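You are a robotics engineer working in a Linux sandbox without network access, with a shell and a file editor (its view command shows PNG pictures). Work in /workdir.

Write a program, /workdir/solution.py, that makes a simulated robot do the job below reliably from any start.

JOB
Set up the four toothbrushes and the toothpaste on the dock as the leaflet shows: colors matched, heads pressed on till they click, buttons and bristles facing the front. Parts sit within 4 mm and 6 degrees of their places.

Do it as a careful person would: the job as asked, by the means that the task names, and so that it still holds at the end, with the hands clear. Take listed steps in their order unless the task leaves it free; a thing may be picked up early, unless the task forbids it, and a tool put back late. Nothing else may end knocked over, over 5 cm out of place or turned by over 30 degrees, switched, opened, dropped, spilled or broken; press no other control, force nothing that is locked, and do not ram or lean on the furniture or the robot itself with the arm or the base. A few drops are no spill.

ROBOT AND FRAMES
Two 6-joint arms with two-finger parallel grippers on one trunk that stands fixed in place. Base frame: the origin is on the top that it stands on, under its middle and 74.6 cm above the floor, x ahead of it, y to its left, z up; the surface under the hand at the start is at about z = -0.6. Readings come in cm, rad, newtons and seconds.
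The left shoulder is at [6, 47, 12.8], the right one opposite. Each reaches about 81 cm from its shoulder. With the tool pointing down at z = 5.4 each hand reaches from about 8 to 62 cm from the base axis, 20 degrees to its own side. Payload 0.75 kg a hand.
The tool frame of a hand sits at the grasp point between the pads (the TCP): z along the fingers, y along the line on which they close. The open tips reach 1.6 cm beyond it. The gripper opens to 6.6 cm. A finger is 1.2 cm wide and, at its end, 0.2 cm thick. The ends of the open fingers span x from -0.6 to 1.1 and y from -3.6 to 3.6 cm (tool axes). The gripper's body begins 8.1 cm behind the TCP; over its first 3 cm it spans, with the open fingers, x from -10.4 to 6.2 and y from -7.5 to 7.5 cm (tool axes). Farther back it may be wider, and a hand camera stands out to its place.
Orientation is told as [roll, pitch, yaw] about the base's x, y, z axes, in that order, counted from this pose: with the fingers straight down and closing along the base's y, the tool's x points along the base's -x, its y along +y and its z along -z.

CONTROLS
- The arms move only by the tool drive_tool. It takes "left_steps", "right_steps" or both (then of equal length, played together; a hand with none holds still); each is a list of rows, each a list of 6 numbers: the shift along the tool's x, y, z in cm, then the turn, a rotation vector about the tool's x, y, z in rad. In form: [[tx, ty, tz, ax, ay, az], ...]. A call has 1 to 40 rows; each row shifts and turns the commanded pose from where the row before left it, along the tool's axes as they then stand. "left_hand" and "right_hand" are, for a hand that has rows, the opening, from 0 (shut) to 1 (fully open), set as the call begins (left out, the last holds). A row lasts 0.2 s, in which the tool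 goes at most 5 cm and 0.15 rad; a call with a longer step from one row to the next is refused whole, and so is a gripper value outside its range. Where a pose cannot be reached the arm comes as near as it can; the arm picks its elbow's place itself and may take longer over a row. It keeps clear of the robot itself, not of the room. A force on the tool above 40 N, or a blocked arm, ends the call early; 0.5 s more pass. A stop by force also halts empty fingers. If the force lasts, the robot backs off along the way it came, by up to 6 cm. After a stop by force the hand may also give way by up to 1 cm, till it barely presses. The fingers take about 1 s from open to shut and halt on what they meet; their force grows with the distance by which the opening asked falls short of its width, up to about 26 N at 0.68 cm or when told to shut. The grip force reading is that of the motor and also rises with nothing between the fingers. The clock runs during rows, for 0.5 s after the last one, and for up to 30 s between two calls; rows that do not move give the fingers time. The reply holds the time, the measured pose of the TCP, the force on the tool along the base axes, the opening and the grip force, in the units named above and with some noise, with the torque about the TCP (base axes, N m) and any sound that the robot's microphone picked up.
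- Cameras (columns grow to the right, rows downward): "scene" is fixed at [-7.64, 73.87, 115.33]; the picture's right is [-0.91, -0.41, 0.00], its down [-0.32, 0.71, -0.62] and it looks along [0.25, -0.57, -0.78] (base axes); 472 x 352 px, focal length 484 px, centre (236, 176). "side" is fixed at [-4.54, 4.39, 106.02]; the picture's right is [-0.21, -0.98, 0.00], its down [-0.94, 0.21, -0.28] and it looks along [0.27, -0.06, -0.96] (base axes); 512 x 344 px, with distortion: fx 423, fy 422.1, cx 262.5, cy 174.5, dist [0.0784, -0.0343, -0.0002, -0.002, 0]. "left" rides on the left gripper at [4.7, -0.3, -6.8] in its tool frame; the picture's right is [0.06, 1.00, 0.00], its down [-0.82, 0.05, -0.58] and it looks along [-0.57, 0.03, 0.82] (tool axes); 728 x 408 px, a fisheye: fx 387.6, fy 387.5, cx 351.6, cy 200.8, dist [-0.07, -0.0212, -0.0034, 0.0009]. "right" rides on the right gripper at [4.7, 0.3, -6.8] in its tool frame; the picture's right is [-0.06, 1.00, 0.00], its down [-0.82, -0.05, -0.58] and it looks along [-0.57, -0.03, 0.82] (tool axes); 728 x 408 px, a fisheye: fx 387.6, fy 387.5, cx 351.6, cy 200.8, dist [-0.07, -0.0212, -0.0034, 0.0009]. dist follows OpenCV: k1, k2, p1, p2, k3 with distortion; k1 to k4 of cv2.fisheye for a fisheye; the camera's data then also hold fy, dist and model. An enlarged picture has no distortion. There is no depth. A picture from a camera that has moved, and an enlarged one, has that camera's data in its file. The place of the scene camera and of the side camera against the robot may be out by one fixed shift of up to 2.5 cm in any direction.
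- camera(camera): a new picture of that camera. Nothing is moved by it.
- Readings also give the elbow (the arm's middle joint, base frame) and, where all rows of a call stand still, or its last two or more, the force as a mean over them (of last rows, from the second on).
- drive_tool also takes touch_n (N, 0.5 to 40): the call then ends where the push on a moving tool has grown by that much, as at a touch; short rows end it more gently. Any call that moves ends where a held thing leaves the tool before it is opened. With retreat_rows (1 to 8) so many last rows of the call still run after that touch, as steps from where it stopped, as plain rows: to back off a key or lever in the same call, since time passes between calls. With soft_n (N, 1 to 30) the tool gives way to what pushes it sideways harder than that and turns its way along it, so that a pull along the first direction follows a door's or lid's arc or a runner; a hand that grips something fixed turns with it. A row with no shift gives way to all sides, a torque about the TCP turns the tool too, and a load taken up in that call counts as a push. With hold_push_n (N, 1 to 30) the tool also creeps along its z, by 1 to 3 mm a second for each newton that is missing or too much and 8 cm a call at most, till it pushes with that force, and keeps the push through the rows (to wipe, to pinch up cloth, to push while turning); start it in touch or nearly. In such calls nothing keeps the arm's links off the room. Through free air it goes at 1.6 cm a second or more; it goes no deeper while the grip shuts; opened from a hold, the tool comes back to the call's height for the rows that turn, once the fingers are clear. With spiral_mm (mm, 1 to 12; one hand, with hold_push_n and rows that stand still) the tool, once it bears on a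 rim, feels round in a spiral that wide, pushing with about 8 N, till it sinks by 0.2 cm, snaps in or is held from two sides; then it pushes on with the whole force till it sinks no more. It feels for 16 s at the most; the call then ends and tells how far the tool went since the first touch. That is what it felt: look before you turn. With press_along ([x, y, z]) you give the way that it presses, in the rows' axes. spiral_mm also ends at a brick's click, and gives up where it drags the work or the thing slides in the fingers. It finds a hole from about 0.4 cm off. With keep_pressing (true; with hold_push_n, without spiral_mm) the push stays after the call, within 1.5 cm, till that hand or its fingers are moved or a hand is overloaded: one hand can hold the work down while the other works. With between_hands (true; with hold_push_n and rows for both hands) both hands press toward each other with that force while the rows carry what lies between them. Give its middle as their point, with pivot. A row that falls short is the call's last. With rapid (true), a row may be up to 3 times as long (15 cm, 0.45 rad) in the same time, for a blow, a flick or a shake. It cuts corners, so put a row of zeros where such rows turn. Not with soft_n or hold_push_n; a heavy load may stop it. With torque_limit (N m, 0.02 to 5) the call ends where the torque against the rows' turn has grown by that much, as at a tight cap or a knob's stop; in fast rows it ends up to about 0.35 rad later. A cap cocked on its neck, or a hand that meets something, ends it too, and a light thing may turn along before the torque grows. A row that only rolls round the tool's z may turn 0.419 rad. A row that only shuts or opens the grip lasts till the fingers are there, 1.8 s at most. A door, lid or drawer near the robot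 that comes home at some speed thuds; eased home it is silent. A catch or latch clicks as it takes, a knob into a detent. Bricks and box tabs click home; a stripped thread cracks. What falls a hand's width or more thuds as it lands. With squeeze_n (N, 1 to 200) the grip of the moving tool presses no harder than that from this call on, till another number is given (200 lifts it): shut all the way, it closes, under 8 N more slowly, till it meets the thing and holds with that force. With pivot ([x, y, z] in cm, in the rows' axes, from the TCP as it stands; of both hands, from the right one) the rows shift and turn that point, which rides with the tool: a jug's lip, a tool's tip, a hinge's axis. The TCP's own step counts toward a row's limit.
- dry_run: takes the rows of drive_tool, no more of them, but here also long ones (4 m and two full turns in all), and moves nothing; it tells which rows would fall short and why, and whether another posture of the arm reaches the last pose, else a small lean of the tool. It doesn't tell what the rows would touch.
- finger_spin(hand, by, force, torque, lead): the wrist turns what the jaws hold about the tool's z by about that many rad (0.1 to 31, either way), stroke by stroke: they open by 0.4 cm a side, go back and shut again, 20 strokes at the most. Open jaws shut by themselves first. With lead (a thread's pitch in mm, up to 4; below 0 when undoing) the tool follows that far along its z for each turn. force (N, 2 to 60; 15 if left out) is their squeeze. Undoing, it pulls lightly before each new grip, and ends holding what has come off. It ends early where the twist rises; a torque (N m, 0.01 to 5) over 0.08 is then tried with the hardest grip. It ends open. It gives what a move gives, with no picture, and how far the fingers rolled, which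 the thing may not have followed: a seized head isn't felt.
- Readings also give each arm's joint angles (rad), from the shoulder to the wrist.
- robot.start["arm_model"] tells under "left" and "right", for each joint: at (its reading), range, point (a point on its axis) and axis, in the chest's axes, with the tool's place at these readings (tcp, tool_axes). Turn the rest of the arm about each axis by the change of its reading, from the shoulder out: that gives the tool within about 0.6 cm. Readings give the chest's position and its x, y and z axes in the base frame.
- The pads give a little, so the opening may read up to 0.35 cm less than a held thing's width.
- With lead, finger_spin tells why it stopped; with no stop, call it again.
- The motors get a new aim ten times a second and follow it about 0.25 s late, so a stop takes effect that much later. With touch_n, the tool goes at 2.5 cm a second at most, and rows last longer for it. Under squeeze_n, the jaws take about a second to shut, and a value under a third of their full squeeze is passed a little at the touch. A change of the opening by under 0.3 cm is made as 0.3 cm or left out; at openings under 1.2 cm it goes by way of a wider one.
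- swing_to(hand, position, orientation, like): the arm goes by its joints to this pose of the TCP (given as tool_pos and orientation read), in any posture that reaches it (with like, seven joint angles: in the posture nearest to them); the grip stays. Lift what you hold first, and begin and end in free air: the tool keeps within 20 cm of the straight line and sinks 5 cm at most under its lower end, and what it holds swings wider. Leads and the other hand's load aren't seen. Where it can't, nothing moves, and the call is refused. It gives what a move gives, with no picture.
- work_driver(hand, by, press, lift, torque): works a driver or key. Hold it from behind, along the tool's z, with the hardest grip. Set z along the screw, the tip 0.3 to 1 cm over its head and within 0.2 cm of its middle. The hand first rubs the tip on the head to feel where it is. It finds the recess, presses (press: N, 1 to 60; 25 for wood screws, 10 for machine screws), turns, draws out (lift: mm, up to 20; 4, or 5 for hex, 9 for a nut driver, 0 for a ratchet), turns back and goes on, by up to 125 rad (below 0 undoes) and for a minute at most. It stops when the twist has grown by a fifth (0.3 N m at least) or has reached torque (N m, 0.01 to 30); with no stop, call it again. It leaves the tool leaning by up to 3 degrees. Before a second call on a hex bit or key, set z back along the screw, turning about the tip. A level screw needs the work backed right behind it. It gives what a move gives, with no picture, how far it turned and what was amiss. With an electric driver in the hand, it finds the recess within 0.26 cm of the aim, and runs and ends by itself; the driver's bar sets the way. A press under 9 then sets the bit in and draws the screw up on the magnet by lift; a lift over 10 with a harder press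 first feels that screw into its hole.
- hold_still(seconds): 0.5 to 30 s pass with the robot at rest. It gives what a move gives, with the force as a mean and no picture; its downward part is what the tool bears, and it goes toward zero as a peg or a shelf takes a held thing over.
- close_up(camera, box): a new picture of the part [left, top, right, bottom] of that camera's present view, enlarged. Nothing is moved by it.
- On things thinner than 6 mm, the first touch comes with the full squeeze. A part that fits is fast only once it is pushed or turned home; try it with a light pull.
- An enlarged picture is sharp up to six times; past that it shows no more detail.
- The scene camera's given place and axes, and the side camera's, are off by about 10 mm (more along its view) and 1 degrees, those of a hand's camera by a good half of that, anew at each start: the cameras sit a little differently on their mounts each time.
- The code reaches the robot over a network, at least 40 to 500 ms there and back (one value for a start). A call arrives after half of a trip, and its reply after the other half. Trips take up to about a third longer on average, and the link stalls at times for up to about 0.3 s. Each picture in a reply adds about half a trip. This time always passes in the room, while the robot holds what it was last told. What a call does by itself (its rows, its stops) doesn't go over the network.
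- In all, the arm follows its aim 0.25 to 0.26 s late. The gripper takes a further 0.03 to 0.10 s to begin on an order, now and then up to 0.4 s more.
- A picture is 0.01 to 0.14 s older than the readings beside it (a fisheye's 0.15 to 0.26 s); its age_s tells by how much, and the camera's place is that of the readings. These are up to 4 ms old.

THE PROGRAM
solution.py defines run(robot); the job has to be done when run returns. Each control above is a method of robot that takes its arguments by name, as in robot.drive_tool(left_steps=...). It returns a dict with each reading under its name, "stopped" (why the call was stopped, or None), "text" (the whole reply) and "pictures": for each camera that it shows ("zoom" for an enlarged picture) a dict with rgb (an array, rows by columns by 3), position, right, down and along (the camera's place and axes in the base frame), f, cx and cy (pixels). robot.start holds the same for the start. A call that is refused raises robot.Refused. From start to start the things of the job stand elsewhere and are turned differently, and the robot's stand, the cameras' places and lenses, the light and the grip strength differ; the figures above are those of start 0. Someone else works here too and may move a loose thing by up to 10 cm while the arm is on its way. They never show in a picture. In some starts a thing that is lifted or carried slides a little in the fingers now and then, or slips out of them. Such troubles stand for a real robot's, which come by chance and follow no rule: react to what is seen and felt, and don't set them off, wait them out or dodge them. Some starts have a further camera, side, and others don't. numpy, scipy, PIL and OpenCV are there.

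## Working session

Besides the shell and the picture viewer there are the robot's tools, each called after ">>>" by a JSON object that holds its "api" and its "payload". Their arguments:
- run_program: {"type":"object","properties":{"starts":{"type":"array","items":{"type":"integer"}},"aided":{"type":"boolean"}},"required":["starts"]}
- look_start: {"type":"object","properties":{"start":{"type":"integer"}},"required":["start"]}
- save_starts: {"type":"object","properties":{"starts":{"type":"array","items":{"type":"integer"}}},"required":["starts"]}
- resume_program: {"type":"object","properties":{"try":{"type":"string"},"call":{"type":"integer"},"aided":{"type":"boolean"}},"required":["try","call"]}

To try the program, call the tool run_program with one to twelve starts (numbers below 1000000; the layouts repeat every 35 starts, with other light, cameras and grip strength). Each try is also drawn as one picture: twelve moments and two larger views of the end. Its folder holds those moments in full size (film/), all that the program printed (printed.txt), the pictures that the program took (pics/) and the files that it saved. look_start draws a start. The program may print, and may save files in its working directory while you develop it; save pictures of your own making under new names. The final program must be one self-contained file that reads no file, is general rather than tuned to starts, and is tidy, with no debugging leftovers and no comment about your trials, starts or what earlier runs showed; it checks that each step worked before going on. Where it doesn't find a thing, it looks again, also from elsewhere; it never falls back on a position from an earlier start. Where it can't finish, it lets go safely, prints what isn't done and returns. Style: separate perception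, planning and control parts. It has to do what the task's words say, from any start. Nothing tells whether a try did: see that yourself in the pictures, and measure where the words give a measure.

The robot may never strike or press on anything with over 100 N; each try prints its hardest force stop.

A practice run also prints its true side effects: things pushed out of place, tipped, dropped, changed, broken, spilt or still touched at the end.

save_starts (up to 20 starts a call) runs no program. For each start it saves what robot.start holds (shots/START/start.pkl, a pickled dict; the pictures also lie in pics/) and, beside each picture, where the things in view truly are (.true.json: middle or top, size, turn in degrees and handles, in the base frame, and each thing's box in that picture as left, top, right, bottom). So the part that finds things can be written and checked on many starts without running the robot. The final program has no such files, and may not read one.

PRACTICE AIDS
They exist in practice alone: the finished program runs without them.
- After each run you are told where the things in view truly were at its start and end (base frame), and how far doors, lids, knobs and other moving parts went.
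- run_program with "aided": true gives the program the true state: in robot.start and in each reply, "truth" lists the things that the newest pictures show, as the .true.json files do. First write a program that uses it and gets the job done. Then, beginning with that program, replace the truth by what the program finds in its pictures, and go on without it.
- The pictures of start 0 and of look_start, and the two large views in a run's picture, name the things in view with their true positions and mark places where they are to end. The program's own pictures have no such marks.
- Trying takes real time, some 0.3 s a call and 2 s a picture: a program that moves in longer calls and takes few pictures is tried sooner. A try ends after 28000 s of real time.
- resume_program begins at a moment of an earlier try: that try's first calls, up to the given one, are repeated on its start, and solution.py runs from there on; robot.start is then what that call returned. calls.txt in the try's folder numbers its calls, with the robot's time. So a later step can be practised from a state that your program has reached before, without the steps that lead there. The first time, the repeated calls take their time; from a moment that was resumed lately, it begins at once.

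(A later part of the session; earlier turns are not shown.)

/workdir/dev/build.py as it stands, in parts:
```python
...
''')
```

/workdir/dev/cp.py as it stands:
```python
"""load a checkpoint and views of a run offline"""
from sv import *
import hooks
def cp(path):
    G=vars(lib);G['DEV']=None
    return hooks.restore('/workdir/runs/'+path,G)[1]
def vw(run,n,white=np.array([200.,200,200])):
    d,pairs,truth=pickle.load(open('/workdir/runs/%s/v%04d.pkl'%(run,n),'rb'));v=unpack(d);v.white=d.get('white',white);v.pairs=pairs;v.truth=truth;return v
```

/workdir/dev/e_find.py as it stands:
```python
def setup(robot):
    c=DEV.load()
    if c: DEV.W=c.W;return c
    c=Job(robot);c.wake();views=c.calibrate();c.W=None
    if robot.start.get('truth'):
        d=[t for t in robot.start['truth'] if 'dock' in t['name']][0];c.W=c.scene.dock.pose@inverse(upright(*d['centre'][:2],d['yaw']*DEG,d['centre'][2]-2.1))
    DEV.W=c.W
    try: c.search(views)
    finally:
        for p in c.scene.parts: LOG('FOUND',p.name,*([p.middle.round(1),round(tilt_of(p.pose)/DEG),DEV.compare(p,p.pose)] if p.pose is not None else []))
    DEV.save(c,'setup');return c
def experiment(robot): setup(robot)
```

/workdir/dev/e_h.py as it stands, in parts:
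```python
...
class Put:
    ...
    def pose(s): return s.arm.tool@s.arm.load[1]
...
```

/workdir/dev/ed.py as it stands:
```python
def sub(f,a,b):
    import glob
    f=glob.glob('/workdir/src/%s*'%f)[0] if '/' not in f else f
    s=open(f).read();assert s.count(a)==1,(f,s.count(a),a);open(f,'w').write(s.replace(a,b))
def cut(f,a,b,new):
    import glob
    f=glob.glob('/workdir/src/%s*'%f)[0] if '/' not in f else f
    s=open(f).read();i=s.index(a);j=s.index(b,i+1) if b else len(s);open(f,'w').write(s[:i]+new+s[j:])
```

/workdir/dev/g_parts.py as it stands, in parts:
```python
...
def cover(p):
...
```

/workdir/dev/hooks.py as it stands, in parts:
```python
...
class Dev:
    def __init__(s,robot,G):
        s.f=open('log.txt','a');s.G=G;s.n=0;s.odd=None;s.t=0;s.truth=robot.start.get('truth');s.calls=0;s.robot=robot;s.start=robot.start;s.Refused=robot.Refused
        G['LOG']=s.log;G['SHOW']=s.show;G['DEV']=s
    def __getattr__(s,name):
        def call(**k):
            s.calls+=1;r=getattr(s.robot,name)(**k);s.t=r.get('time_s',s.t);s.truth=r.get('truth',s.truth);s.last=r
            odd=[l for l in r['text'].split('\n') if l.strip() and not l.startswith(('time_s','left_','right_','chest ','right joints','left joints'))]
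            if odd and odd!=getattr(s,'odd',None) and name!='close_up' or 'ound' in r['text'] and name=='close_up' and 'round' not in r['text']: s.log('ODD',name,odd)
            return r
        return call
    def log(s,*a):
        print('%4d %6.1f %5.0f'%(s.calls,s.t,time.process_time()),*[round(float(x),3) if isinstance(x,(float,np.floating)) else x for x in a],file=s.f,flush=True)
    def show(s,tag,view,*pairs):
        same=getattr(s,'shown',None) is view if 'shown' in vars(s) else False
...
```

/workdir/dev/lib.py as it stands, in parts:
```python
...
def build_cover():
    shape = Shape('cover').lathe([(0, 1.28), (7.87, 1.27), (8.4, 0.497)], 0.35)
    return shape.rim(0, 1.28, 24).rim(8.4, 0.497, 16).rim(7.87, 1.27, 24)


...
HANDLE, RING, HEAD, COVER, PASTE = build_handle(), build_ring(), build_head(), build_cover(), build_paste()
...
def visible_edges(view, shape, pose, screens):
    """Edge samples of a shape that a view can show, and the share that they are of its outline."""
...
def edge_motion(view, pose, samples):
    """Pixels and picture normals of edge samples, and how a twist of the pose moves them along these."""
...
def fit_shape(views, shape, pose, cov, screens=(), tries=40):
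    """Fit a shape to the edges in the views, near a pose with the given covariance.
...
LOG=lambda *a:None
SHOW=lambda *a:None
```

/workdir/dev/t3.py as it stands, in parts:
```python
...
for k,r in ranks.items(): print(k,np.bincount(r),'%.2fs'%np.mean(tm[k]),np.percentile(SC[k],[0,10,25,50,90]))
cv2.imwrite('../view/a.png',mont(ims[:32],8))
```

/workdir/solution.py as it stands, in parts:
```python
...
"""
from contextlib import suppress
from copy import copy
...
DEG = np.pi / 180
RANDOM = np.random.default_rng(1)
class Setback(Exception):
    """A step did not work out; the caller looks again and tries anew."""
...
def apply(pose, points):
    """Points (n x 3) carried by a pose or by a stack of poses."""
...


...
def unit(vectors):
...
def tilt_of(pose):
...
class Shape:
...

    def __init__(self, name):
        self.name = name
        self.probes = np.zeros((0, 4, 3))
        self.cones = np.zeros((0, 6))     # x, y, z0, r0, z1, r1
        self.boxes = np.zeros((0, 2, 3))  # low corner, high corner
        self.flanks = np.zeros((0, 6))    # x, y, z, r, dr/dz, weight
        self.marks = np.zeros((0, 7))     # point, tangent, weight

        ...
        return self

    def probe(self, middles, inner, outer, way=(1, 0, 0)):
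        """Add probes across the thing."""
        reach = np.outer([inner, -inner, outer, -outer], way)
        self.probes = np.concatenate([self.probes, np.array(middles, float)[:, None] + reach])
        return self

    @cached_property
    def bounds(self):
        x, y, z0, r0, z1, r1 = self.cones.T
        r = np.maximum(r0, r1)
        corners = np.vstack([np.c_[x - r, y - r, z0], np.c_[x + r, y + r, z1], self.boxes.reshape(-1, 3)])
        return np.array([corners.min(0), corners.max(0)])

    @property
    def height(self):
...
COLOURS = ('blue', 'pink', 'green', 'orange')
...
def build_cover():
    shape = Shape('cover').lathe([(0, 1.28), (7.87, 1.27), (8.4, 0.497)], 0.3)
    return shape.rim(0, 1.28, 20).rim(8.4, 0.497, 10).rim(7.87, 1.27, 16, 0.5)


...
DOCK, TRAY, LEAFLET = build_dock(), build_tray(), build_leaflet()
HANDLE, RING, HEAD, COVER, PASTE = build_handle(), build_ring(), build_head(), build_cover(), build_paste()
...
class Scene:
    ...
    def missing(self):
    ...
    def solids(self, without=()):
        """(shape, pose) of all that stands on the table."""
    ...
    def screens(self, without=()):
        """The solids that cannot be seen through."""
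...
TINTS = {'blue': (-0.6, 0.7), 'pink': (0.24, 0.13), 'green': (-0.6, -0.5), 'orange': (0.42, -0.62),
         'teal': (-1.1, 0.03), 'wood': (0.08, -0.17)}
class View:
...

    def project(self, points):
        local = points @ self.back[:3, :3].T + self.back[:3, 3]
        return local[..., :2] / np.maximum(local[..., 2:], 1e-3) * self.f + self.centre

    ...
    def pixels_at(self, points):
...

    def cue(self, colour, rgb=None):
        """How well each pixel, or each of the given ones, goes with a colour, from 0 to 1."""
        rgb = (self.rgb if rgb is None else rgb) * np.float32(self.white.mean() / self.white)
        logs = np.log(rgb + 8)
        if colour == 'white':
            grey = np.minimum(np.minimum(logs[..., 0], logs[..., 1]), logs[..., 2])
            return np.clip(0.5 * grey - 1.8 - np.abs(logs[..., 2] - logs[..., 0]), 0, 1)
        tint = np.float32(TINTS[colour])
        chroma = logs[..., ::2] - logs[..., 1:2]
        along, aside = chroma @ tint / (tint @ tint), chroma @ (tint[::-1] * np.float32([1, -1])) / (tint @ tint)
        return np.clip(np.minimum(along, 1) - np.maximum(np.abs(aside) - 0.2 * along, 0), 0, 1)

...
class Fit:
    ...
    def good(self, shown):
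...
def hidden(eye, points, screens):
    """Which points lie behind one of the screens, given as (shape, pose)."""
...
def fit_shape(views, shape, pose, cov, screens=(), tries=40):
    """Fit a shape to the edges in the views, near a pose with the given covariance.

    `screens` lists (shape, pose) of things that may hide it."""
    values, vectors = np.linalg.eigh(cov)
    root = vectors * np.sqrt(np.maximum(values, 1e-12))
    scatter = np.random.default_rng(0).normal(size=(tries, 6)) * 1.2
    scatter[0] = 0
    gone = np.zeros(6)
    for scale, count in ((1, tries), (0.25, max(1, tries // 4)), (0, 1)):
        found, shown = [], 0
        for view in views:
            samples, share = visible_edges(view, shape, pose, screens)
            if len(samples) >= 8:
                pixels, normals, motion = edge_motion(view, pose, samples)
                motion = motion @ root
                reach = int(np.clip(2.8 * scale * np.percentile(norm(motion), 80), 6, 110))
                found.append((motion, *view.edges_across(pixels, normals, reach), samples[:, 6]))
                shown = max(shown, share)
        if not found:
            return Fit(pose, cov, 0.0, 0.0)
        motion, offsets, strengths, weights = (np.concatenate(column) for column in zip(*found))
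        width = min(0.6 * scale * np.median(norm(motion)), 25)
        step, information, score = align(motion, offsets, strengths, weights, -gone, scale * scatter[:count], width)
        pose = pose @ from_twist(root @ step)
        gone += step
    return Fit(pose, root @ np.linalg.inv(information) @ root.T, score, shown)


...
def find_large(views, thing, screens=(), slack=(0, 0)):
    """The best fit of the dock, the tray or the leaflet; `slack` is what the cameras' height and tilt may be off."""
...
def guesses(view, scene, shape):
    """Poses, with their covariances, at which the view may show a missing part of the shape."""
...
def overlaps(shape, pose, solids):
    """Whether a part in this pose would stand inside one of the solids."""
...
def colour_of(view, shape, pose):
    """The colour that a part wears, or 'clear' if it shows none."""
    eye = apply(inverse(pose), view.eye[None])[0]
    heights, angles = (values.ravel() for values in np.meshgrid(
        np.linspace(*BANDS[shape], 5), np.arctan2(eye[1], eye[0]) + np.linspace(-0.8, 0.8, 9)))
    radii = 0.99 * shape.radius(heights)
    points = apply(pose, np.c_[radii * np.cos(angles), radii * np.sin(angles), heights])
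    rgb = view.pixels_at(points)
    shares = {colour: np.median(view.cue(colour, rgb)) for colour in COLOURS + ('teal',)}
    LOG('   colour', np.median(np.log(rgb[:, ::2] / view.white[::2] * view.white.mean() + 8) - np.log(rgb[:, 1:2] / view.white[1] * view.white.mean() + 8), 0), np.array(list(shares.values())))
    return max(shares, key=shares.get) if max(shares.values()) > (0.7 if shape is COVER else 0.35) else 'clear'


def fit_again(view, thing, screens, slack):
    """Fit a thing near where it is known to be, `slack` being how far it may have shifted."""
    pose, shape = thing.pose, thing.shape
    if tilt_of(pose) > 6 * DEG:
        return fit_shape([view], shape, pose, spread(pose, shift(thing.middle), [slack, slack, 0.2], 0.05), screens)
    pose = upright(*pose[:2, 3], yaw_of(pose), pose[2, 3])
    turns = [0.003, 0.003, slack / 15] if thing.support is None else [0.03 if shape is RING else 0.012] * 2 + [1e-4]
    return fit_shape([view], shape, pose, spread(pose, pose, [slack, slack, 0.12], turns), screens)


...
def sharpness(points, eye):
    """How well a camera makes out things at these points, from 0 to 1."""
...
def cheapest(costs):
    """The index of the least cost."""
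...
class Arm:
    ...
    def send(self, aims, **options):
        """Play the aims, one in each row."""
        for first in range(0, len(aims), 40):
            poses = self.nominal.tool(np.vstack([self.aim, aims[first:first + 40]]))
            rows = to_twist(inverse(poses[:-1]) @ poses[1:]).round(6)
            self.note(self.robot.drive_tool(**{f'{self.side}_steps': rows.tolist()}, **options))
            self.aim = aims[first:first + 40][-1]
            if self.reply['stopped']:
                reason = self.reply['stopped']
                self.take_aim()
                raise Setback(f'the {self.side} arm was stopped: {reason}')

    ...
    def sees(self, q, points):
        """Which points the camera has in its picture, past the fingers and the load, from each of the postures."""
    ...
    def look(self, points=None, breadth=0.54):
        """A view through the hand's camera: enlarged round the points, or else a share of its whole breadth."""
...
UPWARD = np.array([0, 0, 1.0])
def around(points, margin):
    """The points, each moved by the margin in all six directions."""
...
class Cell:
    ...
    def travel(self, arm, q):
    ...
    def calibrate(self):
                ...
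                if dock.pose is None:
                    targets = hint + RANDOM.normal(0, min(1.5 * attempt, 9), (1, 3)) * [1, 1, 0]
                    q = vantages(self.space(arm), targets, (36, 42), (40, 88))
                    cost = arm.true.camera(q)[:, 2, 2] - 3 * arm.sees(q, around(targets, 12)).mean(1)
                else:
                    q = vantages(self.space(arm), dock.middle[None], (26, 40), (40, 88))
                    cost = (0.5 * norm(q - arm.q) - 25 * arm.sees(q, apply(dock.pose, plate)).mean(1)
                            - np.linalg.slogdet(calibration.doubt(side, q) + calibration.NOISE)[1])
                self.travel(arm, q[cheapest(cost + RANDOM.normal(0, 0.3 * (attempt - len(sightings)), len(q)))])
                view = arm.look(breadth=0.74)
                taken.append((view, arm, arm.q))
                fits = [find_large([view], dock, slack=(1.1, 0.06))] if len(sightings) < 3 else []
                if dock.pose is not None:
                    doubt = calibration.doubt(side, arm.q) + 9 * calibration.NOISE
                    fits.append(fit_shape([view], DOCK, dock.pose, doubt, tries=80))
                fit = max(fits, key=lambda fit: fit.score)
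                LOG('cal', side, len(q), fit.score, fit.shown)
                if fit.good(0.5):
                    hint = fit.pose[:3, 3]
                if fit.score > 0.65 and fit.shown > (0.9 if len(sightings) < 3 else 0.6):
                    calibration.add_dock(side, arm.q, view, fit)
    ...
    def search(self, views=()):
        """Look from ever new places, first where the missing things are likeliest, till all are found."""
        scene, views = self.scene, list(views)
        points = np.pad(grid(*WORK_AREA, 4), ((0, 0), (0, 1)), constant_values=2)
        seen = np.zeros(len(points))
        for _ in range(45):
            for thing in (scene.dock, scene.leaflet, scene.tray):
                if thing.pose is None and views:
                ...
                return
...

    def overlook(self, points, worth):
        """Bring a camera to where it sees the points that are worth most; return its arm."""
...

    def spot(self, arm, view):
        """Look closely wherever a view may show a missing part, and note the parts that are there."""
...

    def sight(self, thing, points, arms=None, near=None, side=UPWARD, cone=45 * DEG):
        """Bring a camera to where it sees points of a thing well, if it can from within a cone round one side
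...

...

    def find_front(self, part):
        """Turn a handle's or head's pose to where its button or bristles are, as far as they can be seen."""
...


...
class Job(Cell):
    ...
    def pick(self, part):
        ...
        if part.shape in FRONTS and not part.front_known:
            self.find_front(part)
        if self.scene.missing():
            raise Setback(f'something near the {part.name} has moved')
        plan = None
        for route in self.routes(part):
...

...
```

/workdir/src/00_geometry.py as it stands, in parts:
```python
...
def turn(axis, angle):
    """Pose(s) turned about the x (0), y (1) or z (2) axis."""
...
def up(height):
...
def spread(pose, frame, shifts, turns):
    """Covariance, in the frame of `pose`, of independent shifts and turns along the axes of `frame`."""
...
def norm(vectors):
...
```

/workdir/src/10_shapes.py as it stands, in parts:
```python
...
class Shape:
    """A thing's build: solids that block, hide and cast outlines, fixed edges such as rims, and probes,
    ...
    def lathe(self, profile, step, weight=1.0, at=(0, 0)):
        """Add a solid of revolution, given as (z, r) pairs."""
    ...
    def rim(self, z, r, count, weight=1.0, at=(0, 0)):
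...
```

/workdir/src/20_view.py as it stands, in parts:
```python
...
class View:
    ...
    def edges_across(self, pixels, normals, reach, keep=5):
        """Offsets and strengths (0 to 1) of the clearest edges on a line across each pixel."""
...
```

```bash
cd /workdir && cat > dev/t.py <<'EOF'
from cp import *
ims=[]
for run,n in [('28',67),('5',80),('5',85),('5',90),('28',55),('31',55),('31',112),('28',56),('31',111),('28',58),('5',55)]:
    v=vw('020_start'+run,n);pose=v.pairs[0][1];f=fit_shape([v],COVER,pose,spread(pose,pose,.1,.02))
    s,_=visible_edges(v,COVER,f.pose,());px,nr,_=edge_motion(v,f.pose,s);o,st=v.edges_across(px,nr,6)
    m=(st*np.exp(-.5*(o/1.2)**2)).max(1);m2=(st*(abs(o)<4)).max(1)
    fl=abs(s[:,5])>.1
    cl={'foot':~fl&(s[:,2]<1),'hole':~fl&(s[:,2]>8.2),'sh':~fl&(abs(s[:,2]-7.87)<.1),'flank':fl}
    print(run,n,'px/cm %.0f'%(v.f/norm(v.eye-f.pose[:3,3])),{k:(round(float(m[i].mean()),2),round(float(m2[i].mean()),2)) for k,i in cl.items()})
    im=v.rgb[...,::-1].copy()
    for u,a in zip(px,m): cv2.circle(im,tuple(int(x) for x in np.round(u*8)),10,(0,int(255*a),int(255*(1-a))),-1,cv2.LINE_AA,3)
    lo=np.maximum(px.min(0)-20,0).astype(int);hi=(px.max(0)+20).astype(int);k=(hi-lo).max();im=im[lo[1]:lo[1]+k,lo[0]:lo[0]+k]
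    ims.append(cv2.resize(np.pad(im,((0,k-im.shape[0]),(0,k-im.shape[1]),(0,0))),(430,430)))
ims.append(ims[0]*0)
cv2.imwrite('view/a.png',np.vstack([np.hstack(ims[i:i+3]) for i in (0,3,6)]))
EOF
python3 dev/t.py
```

```text
28 67 px/cm 64 {'foot': (0.61, 0.71), 'hole': (0.75, 0.86), 'sh': (0.46, 0.7), 'flank': (0.42, 0.54)}
5 80 px/cm 61 {'foot': (0.52, 0.75), 'hole': (0.63, 0.76), 'sh': (0.41, 0.69), 'flank': (0.66, 0.82)}
5 85 px/cm 58 {'foot': (0.56, 0.7), 'hole': (0.55, 0.76), 'sh': (0.48, 0.76), 'flank': (0.65, 0.84)}
5 90 px/cm 51 {'foot': (0.56, 0.94), 'hole': (0.24, 0.39), 'sh': (0.15, 0.27), 'flank': (0.85, 0.88)}
28 55 px/cm 72 {'foot': (0.59, 0.77), 'hole': (0.76, 0.85), 'sh': (0.37, 0.71), 'flank': (0.69, 0.9)}
31 55 px/cm 61 {'foot': (0.37, 0.65), 'hole': (0.73, 0.97), 'sh': (0.41, 0.76), 'flank': (0.73, 0.81)}
31 112 px/cm 52 {'foot': (0.42, 0.6), 'hole': (0.76, 0.9), 'sh': (0.43, 0.82), 'flank': (0.73, 0.86)}
28 56 px/cm 71 {'foot': (0.54, 0.69), 'hole': (0.77, 0.86), 'sh': (0.53, 0.87), 'flank': (0.7, 0.91)}
31 111 px/cm 66 {'foot': (0.66, 0.72), 'hole': (0.83, 0.91), 'sh': (0.46, 0.81), 'flank': (0.69, 0.91)}
28 58 px/cm 51 {'foot': (0.63, 0.89), 'hole': (0.61, 0.78), 'sh': (0.47, 0.78), 'flank': (0.77, 0.93)}
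5 55 px/cm 56 {'foot': (0.47, 0.62), 'hole': (0.81, 0.87), 'sh': (0.4, 0.66), 'flank': (0.75, 0.83)}
```

View /workdir/view/a.png

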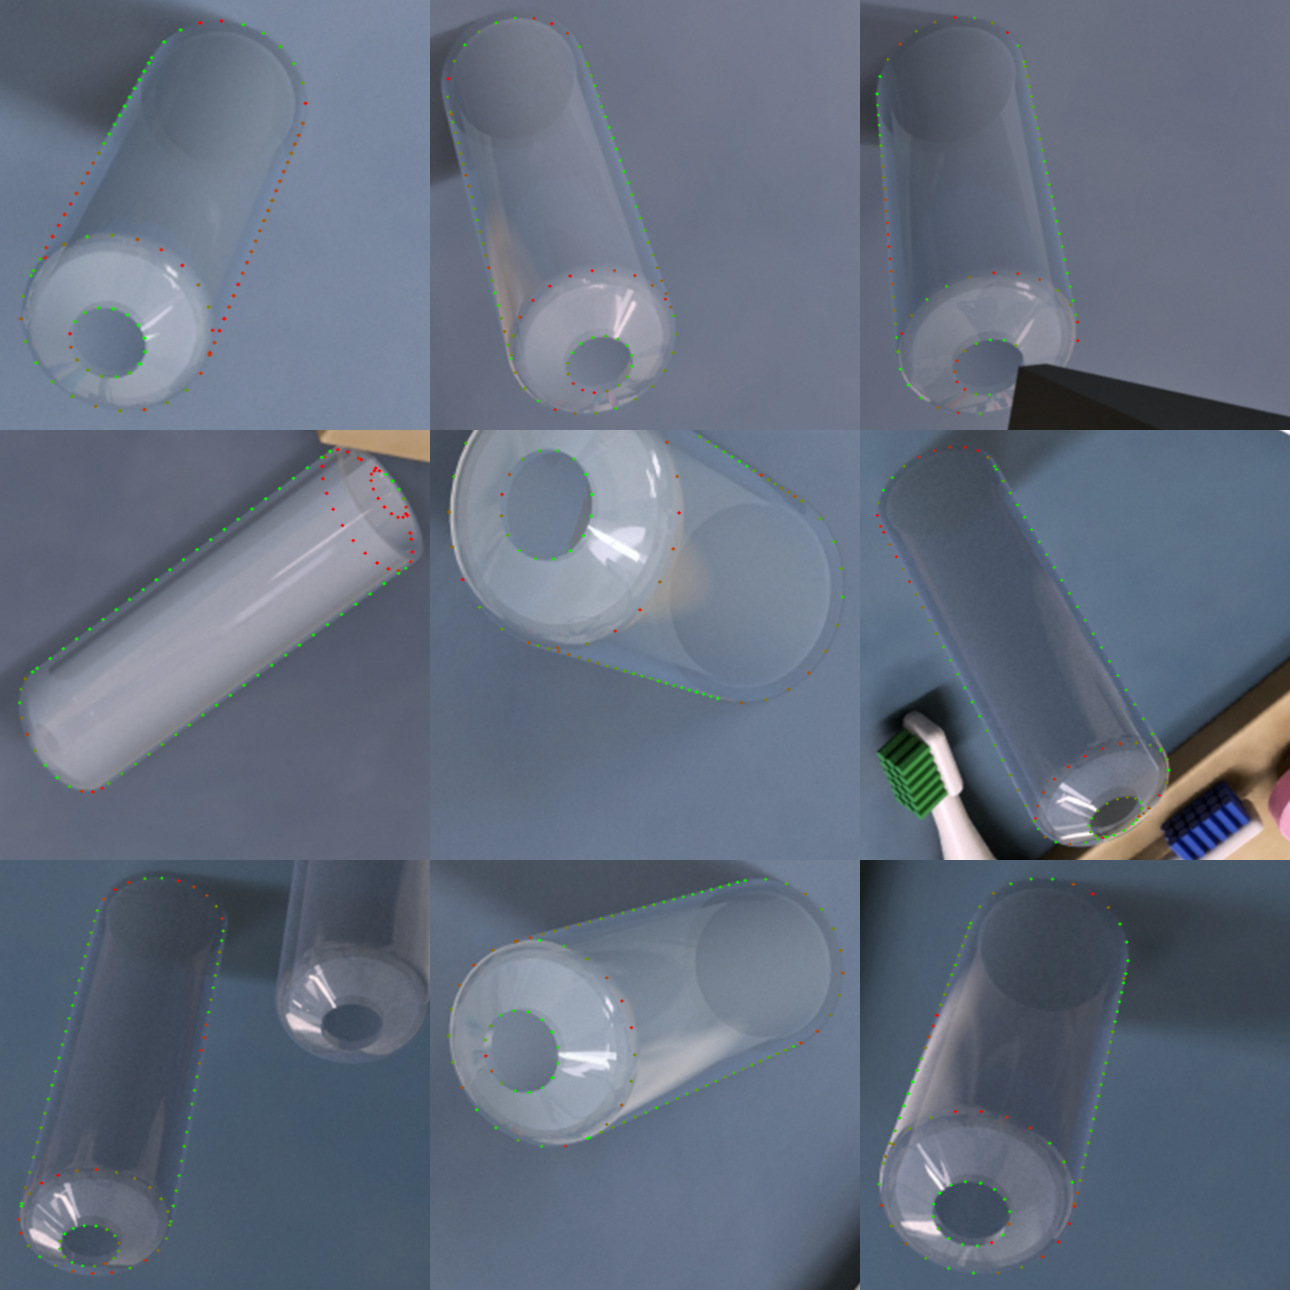

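```bash
cd /workdir && cat > dev/t.py <<'EOF'
from cp import *
def half(v,k):
    w=copy(v);w.rgb=cv2.resize(v.rgb,None,fx=k,fy=k,interpolation=cv2.INTER_AREA);w.free=cv2.resize(v.free,w.rgb.shape[1::-1],interpolation=cv2.INTER_NEAREST);k=w.rgb.shape[0]/v.rgb.shape[0]
    w.f=v.f*k;w.centre=(v.centre+.5)*k-.5;w.size=np.array(w.rgb.shape[1::-1]);return w
class Clear(Shape):
    def hides(s,e,p,m): return np.zeros(len(p),bool)
prof=[(0, 1.28), (7.87, 1.27), (8.4, 0.497)]
M={'now':COVER,
 'sh.4':Shape('c').lathe(prof,.35).rim(0,1.28,24).rim(8.4,.497,16).rim(7.87,1.27,24,.4),
 'clear':Clear('c').lathe(prof,.35).rim(0,1.28,24,.6).rim(0,1.07,24,.6).rim(8.4,.497,16).rim(7.87,1.27,24,.5)}
T=[('28',67),('5',80),('5',85),('5',90),('28',55),('31',55),('31',112),('28',56),('31',111),('28',58),('5',55)]
F=[('5',56),('31',93),('31',94),('31',80),('28',104),('28',60),('28',103),('31',56)]
flip=up(4.2)@turn(0,np.pi)@up(-4.2)
V={k:vw('020_start'+k[0],k[1]) for k in T+F}
for name,sh in M.items():
  for k in (1,.6,.4):
    out=[]
    for key in T+F:
        v=half(V[key],k);pose=v.pairs[0][1]
        out.append(fit_shape([v],sh,pose,spread(pose,pose,.15,.02)).score)
        if key==('5',90): pose=pose@flip;fl=fit_shape([v],sh,pose,spread(pose,pose,.25,.02)).score
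    print(name,k,np.array(out[:len(T)]),'flip %.2f'%fl,np.array(out[len(T):]))
EOF
python3 dev/t.py
```

```text
now 1 [0.536 0.586 0.568 0.594 0.604 0.62  0.61  0.63  0.638 0.642 0.642] flip 0.57 [0.36  0.415 0.431 0.19  0.268 0.311 0.255 0.324]
now 0.6 [0.627 0.656 0.684 0.682 0.711 0.669 0.717 0.76  0.745 0.686 0.716] flip 0.67 [0.401 0.475 0.524 0.211 0.309 0.336 0.286 0.347]
now 0.4 [0.643 0.684 0.74  0.732 0.726 0.696 0.739 0.809 0.761 0.736 0.704] flip 0.69 [0.466 0.482 0.58  0.202 0.341 0.388 0.332 0.374]
sh.4 1 [0.557 0.591 0.594 0.636 0.645 0.642 0.651 0.677 0.691 0.683 0.69 ] flip 0.60 [0.402 0.403 0.513 0.206 0.291 0.269 0.283 0.191]
sh.4 0.6 [0.648 0.692 0.705 0.681 0.743 0.664 0.744 0.779 0.717 0.717 0.738] flip 0.71 [0.431 0.47  0.577 0.236 0.352 0.319 0.323 0.319]
sh.4 0.4 [0.656 0.708 0.76  0.736 0.756 0.706 0.75  0.81  0.788 0.752 0.699] flip 0.74 [0.461 0.468 0.647 0.222 0.384 0.379 0.373 0.308]
clear 1 [0.451 0.534 0.5   0.537 0.545 0.544 0.543 0.568 0.603 0.539 0.578] flip 0.59 [0.297 0.383 0.47  0.128 0.234 0.265 0.232 0.164]
clear 0.6 [0.537 0.623 0.604 0.581 0.633 0.548 0.631 0.687 0.692 0.593 0.596] flip 0.61 [0.355 0.421 0.566 0.14  0.276 0.208 0.262 0.22 ]
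clear 0.4 [0.567 0.647 0.666 0.626 0.672 0.603 0.644 0.728 0.709 0.632 0.63 ] flip 0.70 [0.39  0.455 0.612 0.144 0.301 0.458 0.281 0.254]
```

```bash
cd /workdir && cat > dev/t.py <<'EOF'
from ed import sub,cut
sub('10','''    def __init__(self, name):
        self.name = name
''','''    def __init__(self, name, detail=np.inf):
        self.name = name
        self.detail = detail              # pixels per cm beyond which its edges look too soft
''')
sub('15','''    shape = Shape('cover').lathe''','''    shape = Shape('cover', 36).lathe''')
sub('15','''shape.rim(0, 1.28, 24).rim(8.4, 0.497, 16).rim(7.87, 1.27, 24)''','''shape.rim(0, 1.28, 24).rim(0, 1.06, 24).rim(8.4, 0.497, 16).rim(7.87, 1.27, 24, 0.6)''')
sub('20','''    def project(self, points):''','''    def coarsened(self, f):
        """The view with a focal length of at most f."""
        if f >= self.f:
            return self
        view = copy(self)
        view.size = (self.size * f / self.f).astype(int)
        view.rgb = cv2.resize(self.rgb, view.size, interpolation=cv2.INTER_AREA)
        view.free = cv2.resize(self.free, view.size, interpolation=cv2.INTER_NEAREST)
        view.f, view.centre = self.f * view.size[0] / self.size[0], (self.centre + 0.5) * view.size / self.size - 0.5
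        return view

    def project(self, points):''')
sub('30','''    values, vectors = np.linalg.eigh(cov)
''','''    views = [view.coarsened(shape.detail * norm(view.eye - apply(pose, shape.marks[:, :3]).mean(0))) for view in views]
    values, vectors = np.linalg.eigh(cov)
''')
cut('37','    rgb = view.pixels_at(points)','def fit_again','''    tint = np.median(view.tints(view.pixels_at(points)), 0)
    if norm(tint) < (0.45 if shape is COVER else 0.15):
        return 'clear'
    return max(COLOURS + ('teal',), key=lambda colour: tint @ unit(np.array(TINTS[colour])))


''')
cut('20','    def cue(self','    @cached_property','''    def levels(self, rgb):
        return np.log(rgb * np.float32(self.white.mean() / self.white) + 8)

    def tints(self, rgb):
        levels = self.levels(rgb)
        return levels[..., ::2] - levels[..., 1:2]

    def cue(self, colour):
        """How well each pixel goes with a colour, from 0 to 1."""
        if colour == 'white':
            red, green, blue = np.moveaxis(self.levels(self.rgb), 2, 0)
            return np.clip(0.5 * np.minimum(np.minimum(red, green), blue) - 1.8 - np.abs(blue - red), 0, 1)
        tint, tints = np.float32(TINTS[colour]), self.tints(self.rgb)
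        along, aside = tints @ tint / (tint @ tint), tints @ (tint[::-1] * np.float32([1, -1])) / (tint @ tint)
        return np.clip(np.minimum(along, 1) - np.maximum(np.abs(aside) - 0.2 * along, 0), 0, 1)

''')
cut('80','''        for _ in range(45):
            for thing in (scene.dock''','    def overlook','''        glimpses = []
        for _ in range(45):
            for thing in (scene.dock, scene.leaflet, scene.tray):
                if thing.pose is None and views:
                    fit = find_large(views, thing, scene.screens())
                    LOG('large', thing.name, fit.score, fit.shown)
                    thing.pose = fit.pose if fit.score > 0.5 and fit.shown > 0.5 else None
            if not scene.missing():
                return
            worth = 0.2 ** seen * sum(np.exp(-norm(points - [30, 0, 0]) / 30) if thing.last_place is None else
                                      np.exp(-norm((points - thing.last_place)[:, :2]) / 9) for thing in scene.missing())
            with suppress(Setback):
                arm = self.overlook(points, worth)
                views.append(arm.look())
                seen += (arm.sees(arm.q[None], points)[0] * sharpness(points, views[-1].eye)
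                         * np.where(hidden(views[-1].eye, points, scene.screens()), 0.5, 1))
                SHOW('search', views[-1], (TRAY, scene.tray.pose), (LEAFLET, scene.leaflet.pose))
                if all(thing in scene.parts for thing in scene.missing()):
                    self.spot(arm, views[-1], glimpses)
        if scene.missing():
            raise Setback('not found: ' + ', '.join(thing.name for thing in scene.missing()))

''')
sub('80','scene, views = self.scene, list(views)','scene, views = self.scene, deque(views, 12)')
sub('00','from contextlib import','from collections import deque\nfrom contextlib import')
cut('80','    def spot(self','    def sight(','''    def spot(self, arm, view, glimpses):
        """Look closely wherever a view may show a missing part, and note the parts that are there.

        A part that shows only faintly counts once it agrees with one of the `glimpses` from other places."""
        scene, earlier = self.scene, list(glimpses)
        for shape in (PASTE, HANDLE, RING, HEAD, COVER):
            kind = [part for part in scene.parts if part.shape is shape and not part.held and not part.done]
            for pose, cov in guesses(view, scene, shape):
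                if all(part.pose is not None for part in kind) or overlaps(shape, pose, scene.solids([scene.tray])):
                    continue
                rough = fit_shape([view], shape, pose, cov, scene.screens(), tries=16)
                if rough.score < (0.42 if shape is COVER and tilt_of(pose) < 1 else 0.52) or rough.shown < 0.65:
                    continue
                close = arm.look(around(apply(rough.pose, shape.corners), 0.5))
                fit = fit_shape([close], shape, rough.pose, cov / 2, scene.screens())
                colour = colour_of(close, shape, fit.pose) if fit.good(0.65) else None
                LOG('  guess', shape.name, tilt_of(pose) > 1, rough.score, fit.score, fit.shown, colour, fit.pose[:3, 3])
                SHOW('guess %s %.2f' % (shape.name, fit.score), close, (shape, fit.pose))
                alike = [part for part in kind if part.colour == colour]
                if not alike or overlaps(shape, fit.pose, scene.solids([scene.tray])):
                    continue
                part, middle = min(alike, key=lambda part: part.pose is not None), apply(fit.pose, shape.bounds).mean(0)
                glimpses.append(middle)
                if fit.score > 0.64 or any(norm(middle - glimpse) < 1 for glimpse in earlier):
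                    part.pose, part.front_known = fit.pose, False

''')
sub('80','''                self.travel(arm, q[cheapest(cost + RANDOM.normal(0, 0.3 * (attempt - len(sightings)), len(q)))])
''','''                try:
                    self.travel(arm, q[cheapest(cost + RANDOM.normal(0, 0.3 * (attempt - len(sightings)), len(q)))])
                except Setback:
                    continue
''')
sub('80','''    def find_front(self, part):''','''    def find_open_end(self, cover):
        """Look at a lying cover from both ends, to tell which way round it is."""
        views = []
        for sign in (1, -1):
            arm = self.sight(cover, cover.corners, side=sign * cover.pose[:3, 2] + 0.9 * UPWARD, cone=10 * DEG)
            views.append(arm.look(around(cover.corners, 0.5)))
        fits = [[fit_shape([view], COVER, pose, spread(pose, pose, 0.25, 0.02), self.scene.screens()) for view in views]
                for pose in (cover.pose, cover.pose @ up(COVER.height) @ turn(0, np.pi))]
        LOG('  ends', [[round(fit.score, 2) for fit in pair] for pair in fits], [unit(view.eye - cover.middle) @ cover.pose[:3, 2] for view in views])
        cover.pose = max(fits, key=lambda pair: pair[0].score + pair[1].score)[1].pose

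    def find_front(self, part):''')
sub('90','''            self.find_front(part)
        if self.scene.missing():''','''            self.find_front(part)
        if part.shape is COVER and tilt_of(part.pose) > 1:
            self.find_open_end(part)
        if self.scene.missing():''')
sub('70','''            if self.reply['stopped']:
                reason = self.reply['stopped']
''','''            reason = self.reply['stopped'] or 'out of reach' * ('out of reach' in self.reply['text'])
            if reason:
''')
sub('/workdir/dev/hooks.py','''            return r
        return call''','''            if s.t>s.limit[0] or s.setbacks>s.limit[1]: s.limit=(9e9,9e9);raise SystemError('dev limit')
            return r
        return call''')
sub('/workdir/dev/hooks.py',"s.n=0;s.odd=None;","s.n=0;s.setbacks=0;s.limit=eval(open('/workdir/dev/limit.txt').read());s.odd=None;")
sub('/workdir/dev/hooks.py',"    def log(s,*a):\n","    def log(s,*a):\n        s.setbacks+=a[0]=='SETBACK'\n")
EOF
PYTHONPATH=dev python3 dev/t.py && echo "1500,5" > dev/limit.txt && python3 dev/build.py e_step && python3 -c "import ast;ast.parse(open('/workdir/solution.py').read())"
```

```text
(no output)
```

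>>> {"api": "run_program", "payload": {"starts": [5,28,31,15], "aided": true}}

```text
start 5: the program ran to its end; ended at 832 s after 495 calls; force stops 0; side effects: none; picture: runs/023_start5/film.png
truly, at the start (base frame, cm): charging dock middle [29.6, 5.6, 1.8], turned 13.0 degrees; toothbrush handle middle [24.4, 33.6, 7.2], turned -76.0 degrees; marker ring middle [28.6, -33.5, 1.5], turned -99.0 degrees; head cover middle [39.6, -43.7, 1.0], turned -122.0 degrees; toothbrush handle middle [23.0, 21.2, 7.2], turned -66.0 degrees; marker ring middle [30.3, -22.7, 1.5], turned -99.0 degrees; head cover middle [15.9, -29.8, 3.9], turned -129.0 degrees; toothbrush handle middle [50.6, 27.8, 7.2], turned -129.0 degrees; marker ring middle [27.7, -38.9, 1.5], turned -99.0 degrees; head cover middle [36.7, -13.0, 3.9], turned -125.0 degrees; toothbrush handle middle [47.0, 19.0, 7.2], turned -120.0 degrees; marker ring middle [29.5, -28.1, 1.5], turned -99.0 degrees; head cover middle [47.5, -31.9, 3.9], turned -95.0 degrees; toothpaste dispenser middle [30.3, 22.8, 6.8], turned -7.0 degrees; brush head middle [24.1, -23.0, 1.3], turned 152.0 degrees; brush head middle [22.4, -42.5, 0.9], turned -110.0 degrees
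truly, at the end (base frame, cm): charging dock middle [29.6, 5.6, 1.8], turned 13.0 degrees; toothbrush handle middle [17.4, 3.0, 8.6], turned 14.0 degrees; marker ring middle [17.3, 2.9, 13.7], turned -67.0 degrees; head cover middle [39.6, -43.7, 1.0], turned -122.0 degrees; toothbrush handle middle [23.2, 4.3, 8.6], turned 13.0 degrees; marker ring middle [23.2, 4.2, 13.7], turned -99.0 degrees; head cover middle [15.9, -29.8, 3.9], turned -129.0 degrees; toothbrush handle middle [29.1, 5.5, 8.6], turned 14.0 degrees; marker ring middle [29.2, 5.4, 13.7], turned -56.0 degrees; head cover middle [41.2, -14.7, 1.0], turned -110.0 degrees; toothbrush handle middle [34.9, 6.9, 8.6], turned 11.0 degrees; marker ring middle [35.0, 6.8, 13.7], turned -123.0 degrees; head cover middle [47.5, -31.9, 3.9], turned -95.0 degrees; toothpaste dispenser middle [30.3, 22.8, 6.8], turned -7.0 degrees; brush head middle [24.1, -23.0, 1.3], turned 153.0 degrees; brush head middle [22.5, -42.5, 0.9], turned -110.0 degrees
Trying anew: the orange ring did not go home
Trying anew: the orange ring did not go home
Trying anew: the pink head cannot be taken where it is
Trying anew: the blue head cannot be taken where it is
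Trying anew: the pink head cannot be taken where it is
Trying anew: the blue head cannot be taken where it is
^^^^^^^^^^^^^^^^^^^^^^^^^^^^^^^^^
  File "/workdir/dev/hooks.py", line 13, in call
    if s.t>s.limit[0] or s.setbacks>s.limit[1]: s.limit=(9e9,9e9);raise SystemError('dev limit')
                                                                  ^^^^^^^^^^^^^^^^^^^^^^^^^^^^^^
SystemError: dev limit

start 28: the program ran to its end; ended at 917 s after 503 calls; force stops 0; side effects: tb pink head is still touched; picture: runs/023_start28/film.png
truly, at the start (base frame, cm): charging dock middle [34.5, 1.4, 1.7], turned -101.0 degrees; toothbrush handle middle [24.2, 26.7, 7.1], turned -129.0 degrees; marker ring middle [26.3, -30.5, 1.3], turned -101.0 degrees; head cover middle [27.9, 12.8, 3.8], turned -14.0 degrees; toothbrush handle middle [32.7, 23.0, 7.1], turned -113.0 degrees; marker ring middle [28.3, -19.7, 1.3], turned -101.0 degrees; head cover middle [40.4, -13.8, 3.8], turned -11.0 degrees; toothbrush handle middle [53.9, 33.4, 7.1], turned -123.0 degrees; marker ring middle [25.2, -35.9, 1.3], turned -101.0 degrees; head cover middle [12.3, -9.5, 3.8], turned -156.0 degrees; toothbrush handle middle [45.5, 14.9, 7.1], turned -78.0 degrees; marker ring middle [27.3, -25.1, 1.3], turned -101.0 degrees; head cover middle [40.3, -23.4, 3.8], turned -117.0 degrees; toothpaste dispenser middle [17.3, 20.6, 6.7], turned -163.0 degrees; brush head middle [21.1, -25.2, 1.1], turned -175.0 degrees; brush head middle [19.8, -34.9, 4.2], turned -101.0 degrees
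truly, at the end (base frame, cm): charging dock middle [34.5, 1.4, 1.7], turned -101.0 degrees; toothbrush handle middle [36.9, 13.6, 8.5], turned -102.0 degrees; marker ring middle [37.0, 13.6, 13.5], turned -134.0 degrees; head cover middle [27.9, 12.8, 3.8], turned -14.0 degrees; toothbrush handle middle [35.8, 7.8, 8.5], turned -100.0 degrees; marker ring middle [35.8, 7.8, 13.5], turned 19.0 degrees; head cover middle [40.4, -13.8, 3.8], turned -11.0 degrees; toothbrush handle middle [34.6, 1.9, 8.5], turned -99.0 degrees; marker ring middle [34.6, 1.8, 13.5], turned 176.0 degrees; head cover middle [12.3, -9.5, 3.8], turned -156.0 degrees; toothbrush handle middle [33.4, -4.0, 8.5], turned -100.0 degrees; marker ring middle [33.4, -4.0, 13.5], turned -104.0 degrees; head cover middle [40.3, -23.4, 3.8], turned -117.0 degrees; toothpaste dispenser middle [17.3, 20.6, 6.7], turned -163.0 degrees; brush head middle [20.9, -25.3, 1.1], turned -173.0 degrees; brush head middle [28.3, 9.2, 24.7], turned -55.0 degrees
Trying anew: the green ring does not sit well in the fingers
Trying anew: the orange ring did not go home
Trying anew: the blue head cannot be taken where it is
Trying anew: the right arm was stopped: out of reach
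Trying anew: the blue head cannot be taken where it is
Trying anew: the pink head did not go home
^^^^^^^^^^^^^^^^^^^^^^^^^^^^^^^^^
  File "/workdir/dev/hooks.py", line 13, in call
    if s.t>s.limit[0] or s.setbacks>s.limit[1]: s.limit=(9e9,9e9);raise SystemError('dev limit')
                                                                  ^^^^^^^^^^^^^^^^^^^^^^^^^^^^^^
SystemError: dev limit

start 31: the program ran to its end; ended at 576 s after 276 calls; force stops 0; side effects: tb pink is still touched; picture: runs/023_start31/film.png
truly, at the start (base frame, cm): charging dock middle [34.0, 15.8, 1.7], turned -78.0 degrees; toothbrush handle middle [18.0, 27.0, 7.1], turned -81.0 degrees; marker ring middle [37.7, -21.5, 1.3], turned -64.0 degrees; head cover middle [48.8, -4.7, 3.8], turned -126.0 degrees; toothbrush handle middle [25.3, 35.7, 7.1], turned -104.0 degrees; marker ring middle [32.9, -11.6, 1.3], turned -64.0 degrees; head cover middle [43.7, 8.5, 3.8], turned -82.0 degrees; toothbrush handle middle [30.7, 46.6, 7.1], turned -108.0 degrees; marker ring middle [40.1, -26.4, 1.3], turned -64.0 degrees; head cover middle [26.1, 1.2, 3.8], turned 55.0 degrees; toothbrush handle middle [41.0, 27.9, 7.1], turned -88.0 degrees; marker ring middle [35.3, -16.5, 1.3], turned -64.0 degrees; head cover middle [50.4, 1.7, 3.8], turned -88.0 degrees; toothpaste dispenser middle [9.8, 13.8, 6.7], turned -117.0 degrees; brush head middle [27.7, -12.7, 1.0], turned 113.0 degrees; brush head middle [35.2, -28.8, 4.2], turned -64.0 degrees
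truly, at the end (base frame, cm): charging dock middle [34.0, 15.8, 1.7], turned -78.0 degrees; toothbrush handle middle [18.0, 27.0, 7.1], turned -81.0 degrees; marker ring middle [37.7, -21.5, 1.3], turned -64.0 degrees; head cover middle [48.8, -4.7, 3.8], turned -126.0 degrees; toothbrush handle middle [34.8, 33.1, 16.3], turned -113.0 degrees; marker ring middle [32.9, -11.6, 1.3], turned -64.0 degrees; head cover middle [43.7, 8.5, 3.8], turned -82.0 degrees; toothbrush handle middle [33.9, 16.3, 8.5], turned -78.0 degrees; marker ring middle [40.1, -26.4, 1.3], turned -64.0 degrees; head cover middle [26.1, 1.2, 3.8], turned 55.0 degrees; toothbrush handle middle [35.2, 10.4, 8.5], turned -78.0 degrees; marker ring middle [35.3, -16.5, 1.3], turned -64.0 degrees; head cover middle [50.4, 1.7, 3.8], turned -88.0 degrees; toothpaste dispenser middle [9.8, 13.8, 6.7], turned -117.0 degrees; brush head middle [27.7, -12.7, 1.0], turned 113.0 degrees; brush head middle [35.2, -28.8, 4.2], turned -64.0 degrees
Trying anew: the pink handle does not sit well in the fingers
Trying anew: the pink handle does not sit well in the fingers
Trying anew: the pink handle does not sit well in the fingers
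Trying anew: the pink handle does not sit well in the fingers
Trying anew: the pink handle does not sit well in the fingers
Trying anew: the pink handle does not sit well in the fingers
^^^^^^^^^^^^^^^^^^^^^^^^^^^^^^^^^
  File "/workdir/dev/hooks.py", line 13, in call
    if s.t>s.limit[0] or s.setbacks>s.limit[1]: s.limit=(9e9,9e9);raise SystemError('dev limit')
                                                                  ^^^^^^^^^^^^^^^^^^^^^^^^^^^^^^
SystemError: dev limit

start 15: the program ran to its end; ended at 683 s after 433 calls; force stops 0; side effects: tb orange head is still touched; picture: runs/023_start15/film.png
truly, at the start (base frame, cm): charging dock middle [25.3, 7.0, 1.3], turned 28.0 degrees; toothbrush handle middle [7.1, 33.5, 6.7], turned -100.0 degrees; marker ring middle [34.9, -23.7, 0.9], turned -79.0 degrees; head cover middle [14.6, -17.8, 3.4], turned -3.0 degrees; toothbrush handle middle [11.8, 26.1, 6.7], turned -49.0 degrees; marker ring middle [32.8, -12.9, 0.9], turned -79.0 degrees; head cover middle [11.0, -23.6, 3.4], turned -78.0 degrees; toothbrush handle middle [19.9, 47.7, 6.7], turned -111.0 degrees; marker ring middle [36.0, -29.1, 0.9], turned -79.0 degrees; head cover middle [48.2, -24.1, 3.4], turned 69.0 degrees; toothbrush handle middle [30.7, 29.0, 6.7], turned -45.0 degrees; marker ring middle [33.9, -18.3, 0.9], turned -79.0 degrees; head cover middle [36.6, -37.3, 3.4], turned 135.0 degrees; toothpaste dispenser middle [23.3, 25.3, 6.3], turned 42.0 degrees; brush head middle [28.5, -19.3, 3.8], turned -79.0 degrees; brush head middle [30.6, -30.1, 3.8], turned -79.0 degrees
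truly, at the end (base frame, cm): charging dock middle [25.3, 7.0, 1.3], turned 28.0 degrees; toothbrush handle middle [14.3, 1.2, 8.1], turned 27.0 degrees; marker ring middle [14.3, 1.2, 13.1], turned -71.0 degrees; head cover middle [14.6, -17.8, 3.4], turned -3.0 degrees; toothbrush handle middle [19.5, 4.0, 8.1], turned 29.0 degrees; marker ring middle [19.6, 4.0, 13.1], turned -78.0 degrees; head cover middle [11.0, -23.6, 3.4], turned -78.0 degrees; toothbrush handle middle [24.8, 6.7, 8.1], turned 29.0 degrees; marker ring middle [24.8, 6.8, 13.1], turned -139.0 degrees; head cover middle [48.2, -24.1, 3.4], turned 69.0 degrees; toothbrush handle middle [30.1, 9.6, 8.1], turned 30.0 degrees; marker ring middle [30.2, 9.6, 13.1], turned -109.0 degrees; head cover middle [36.6, -37.3, 3.4], turned 135.0 degrees; toothpaste dispenser middle [23.3, 25.3, 6.3], turned 42.0 degrees; brush head middle [28.4, -19.3, 3.8], turned -79.0 degrees; brush head middle [30.5, -30.1, 3.8], turned -79.0 degrees
Trying anew: the left arm was stopped: out of reach
Trying anew: the pink ring did not go home
Trying anew: the orange head did not go home
Trying anew: the orange head did not go home
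Trying anew: the orange head did not go home
Trying anew: the orange head did not go home
^^^^^^^^^^^^^^^^^^^^^^^^^^^^^^^^^
  File "/workdir/dev/hooks.py", line 13, in call
    if s.t>s.limit[0] or s.setbacks>s.limit[1]: s.limit=(9e9,9e9);raise SystemError('dev limit')
                                                                  ^^^^^^^^^^^^^^^^^^^^^^^^^^^^^^
SystemError: dev limit
```

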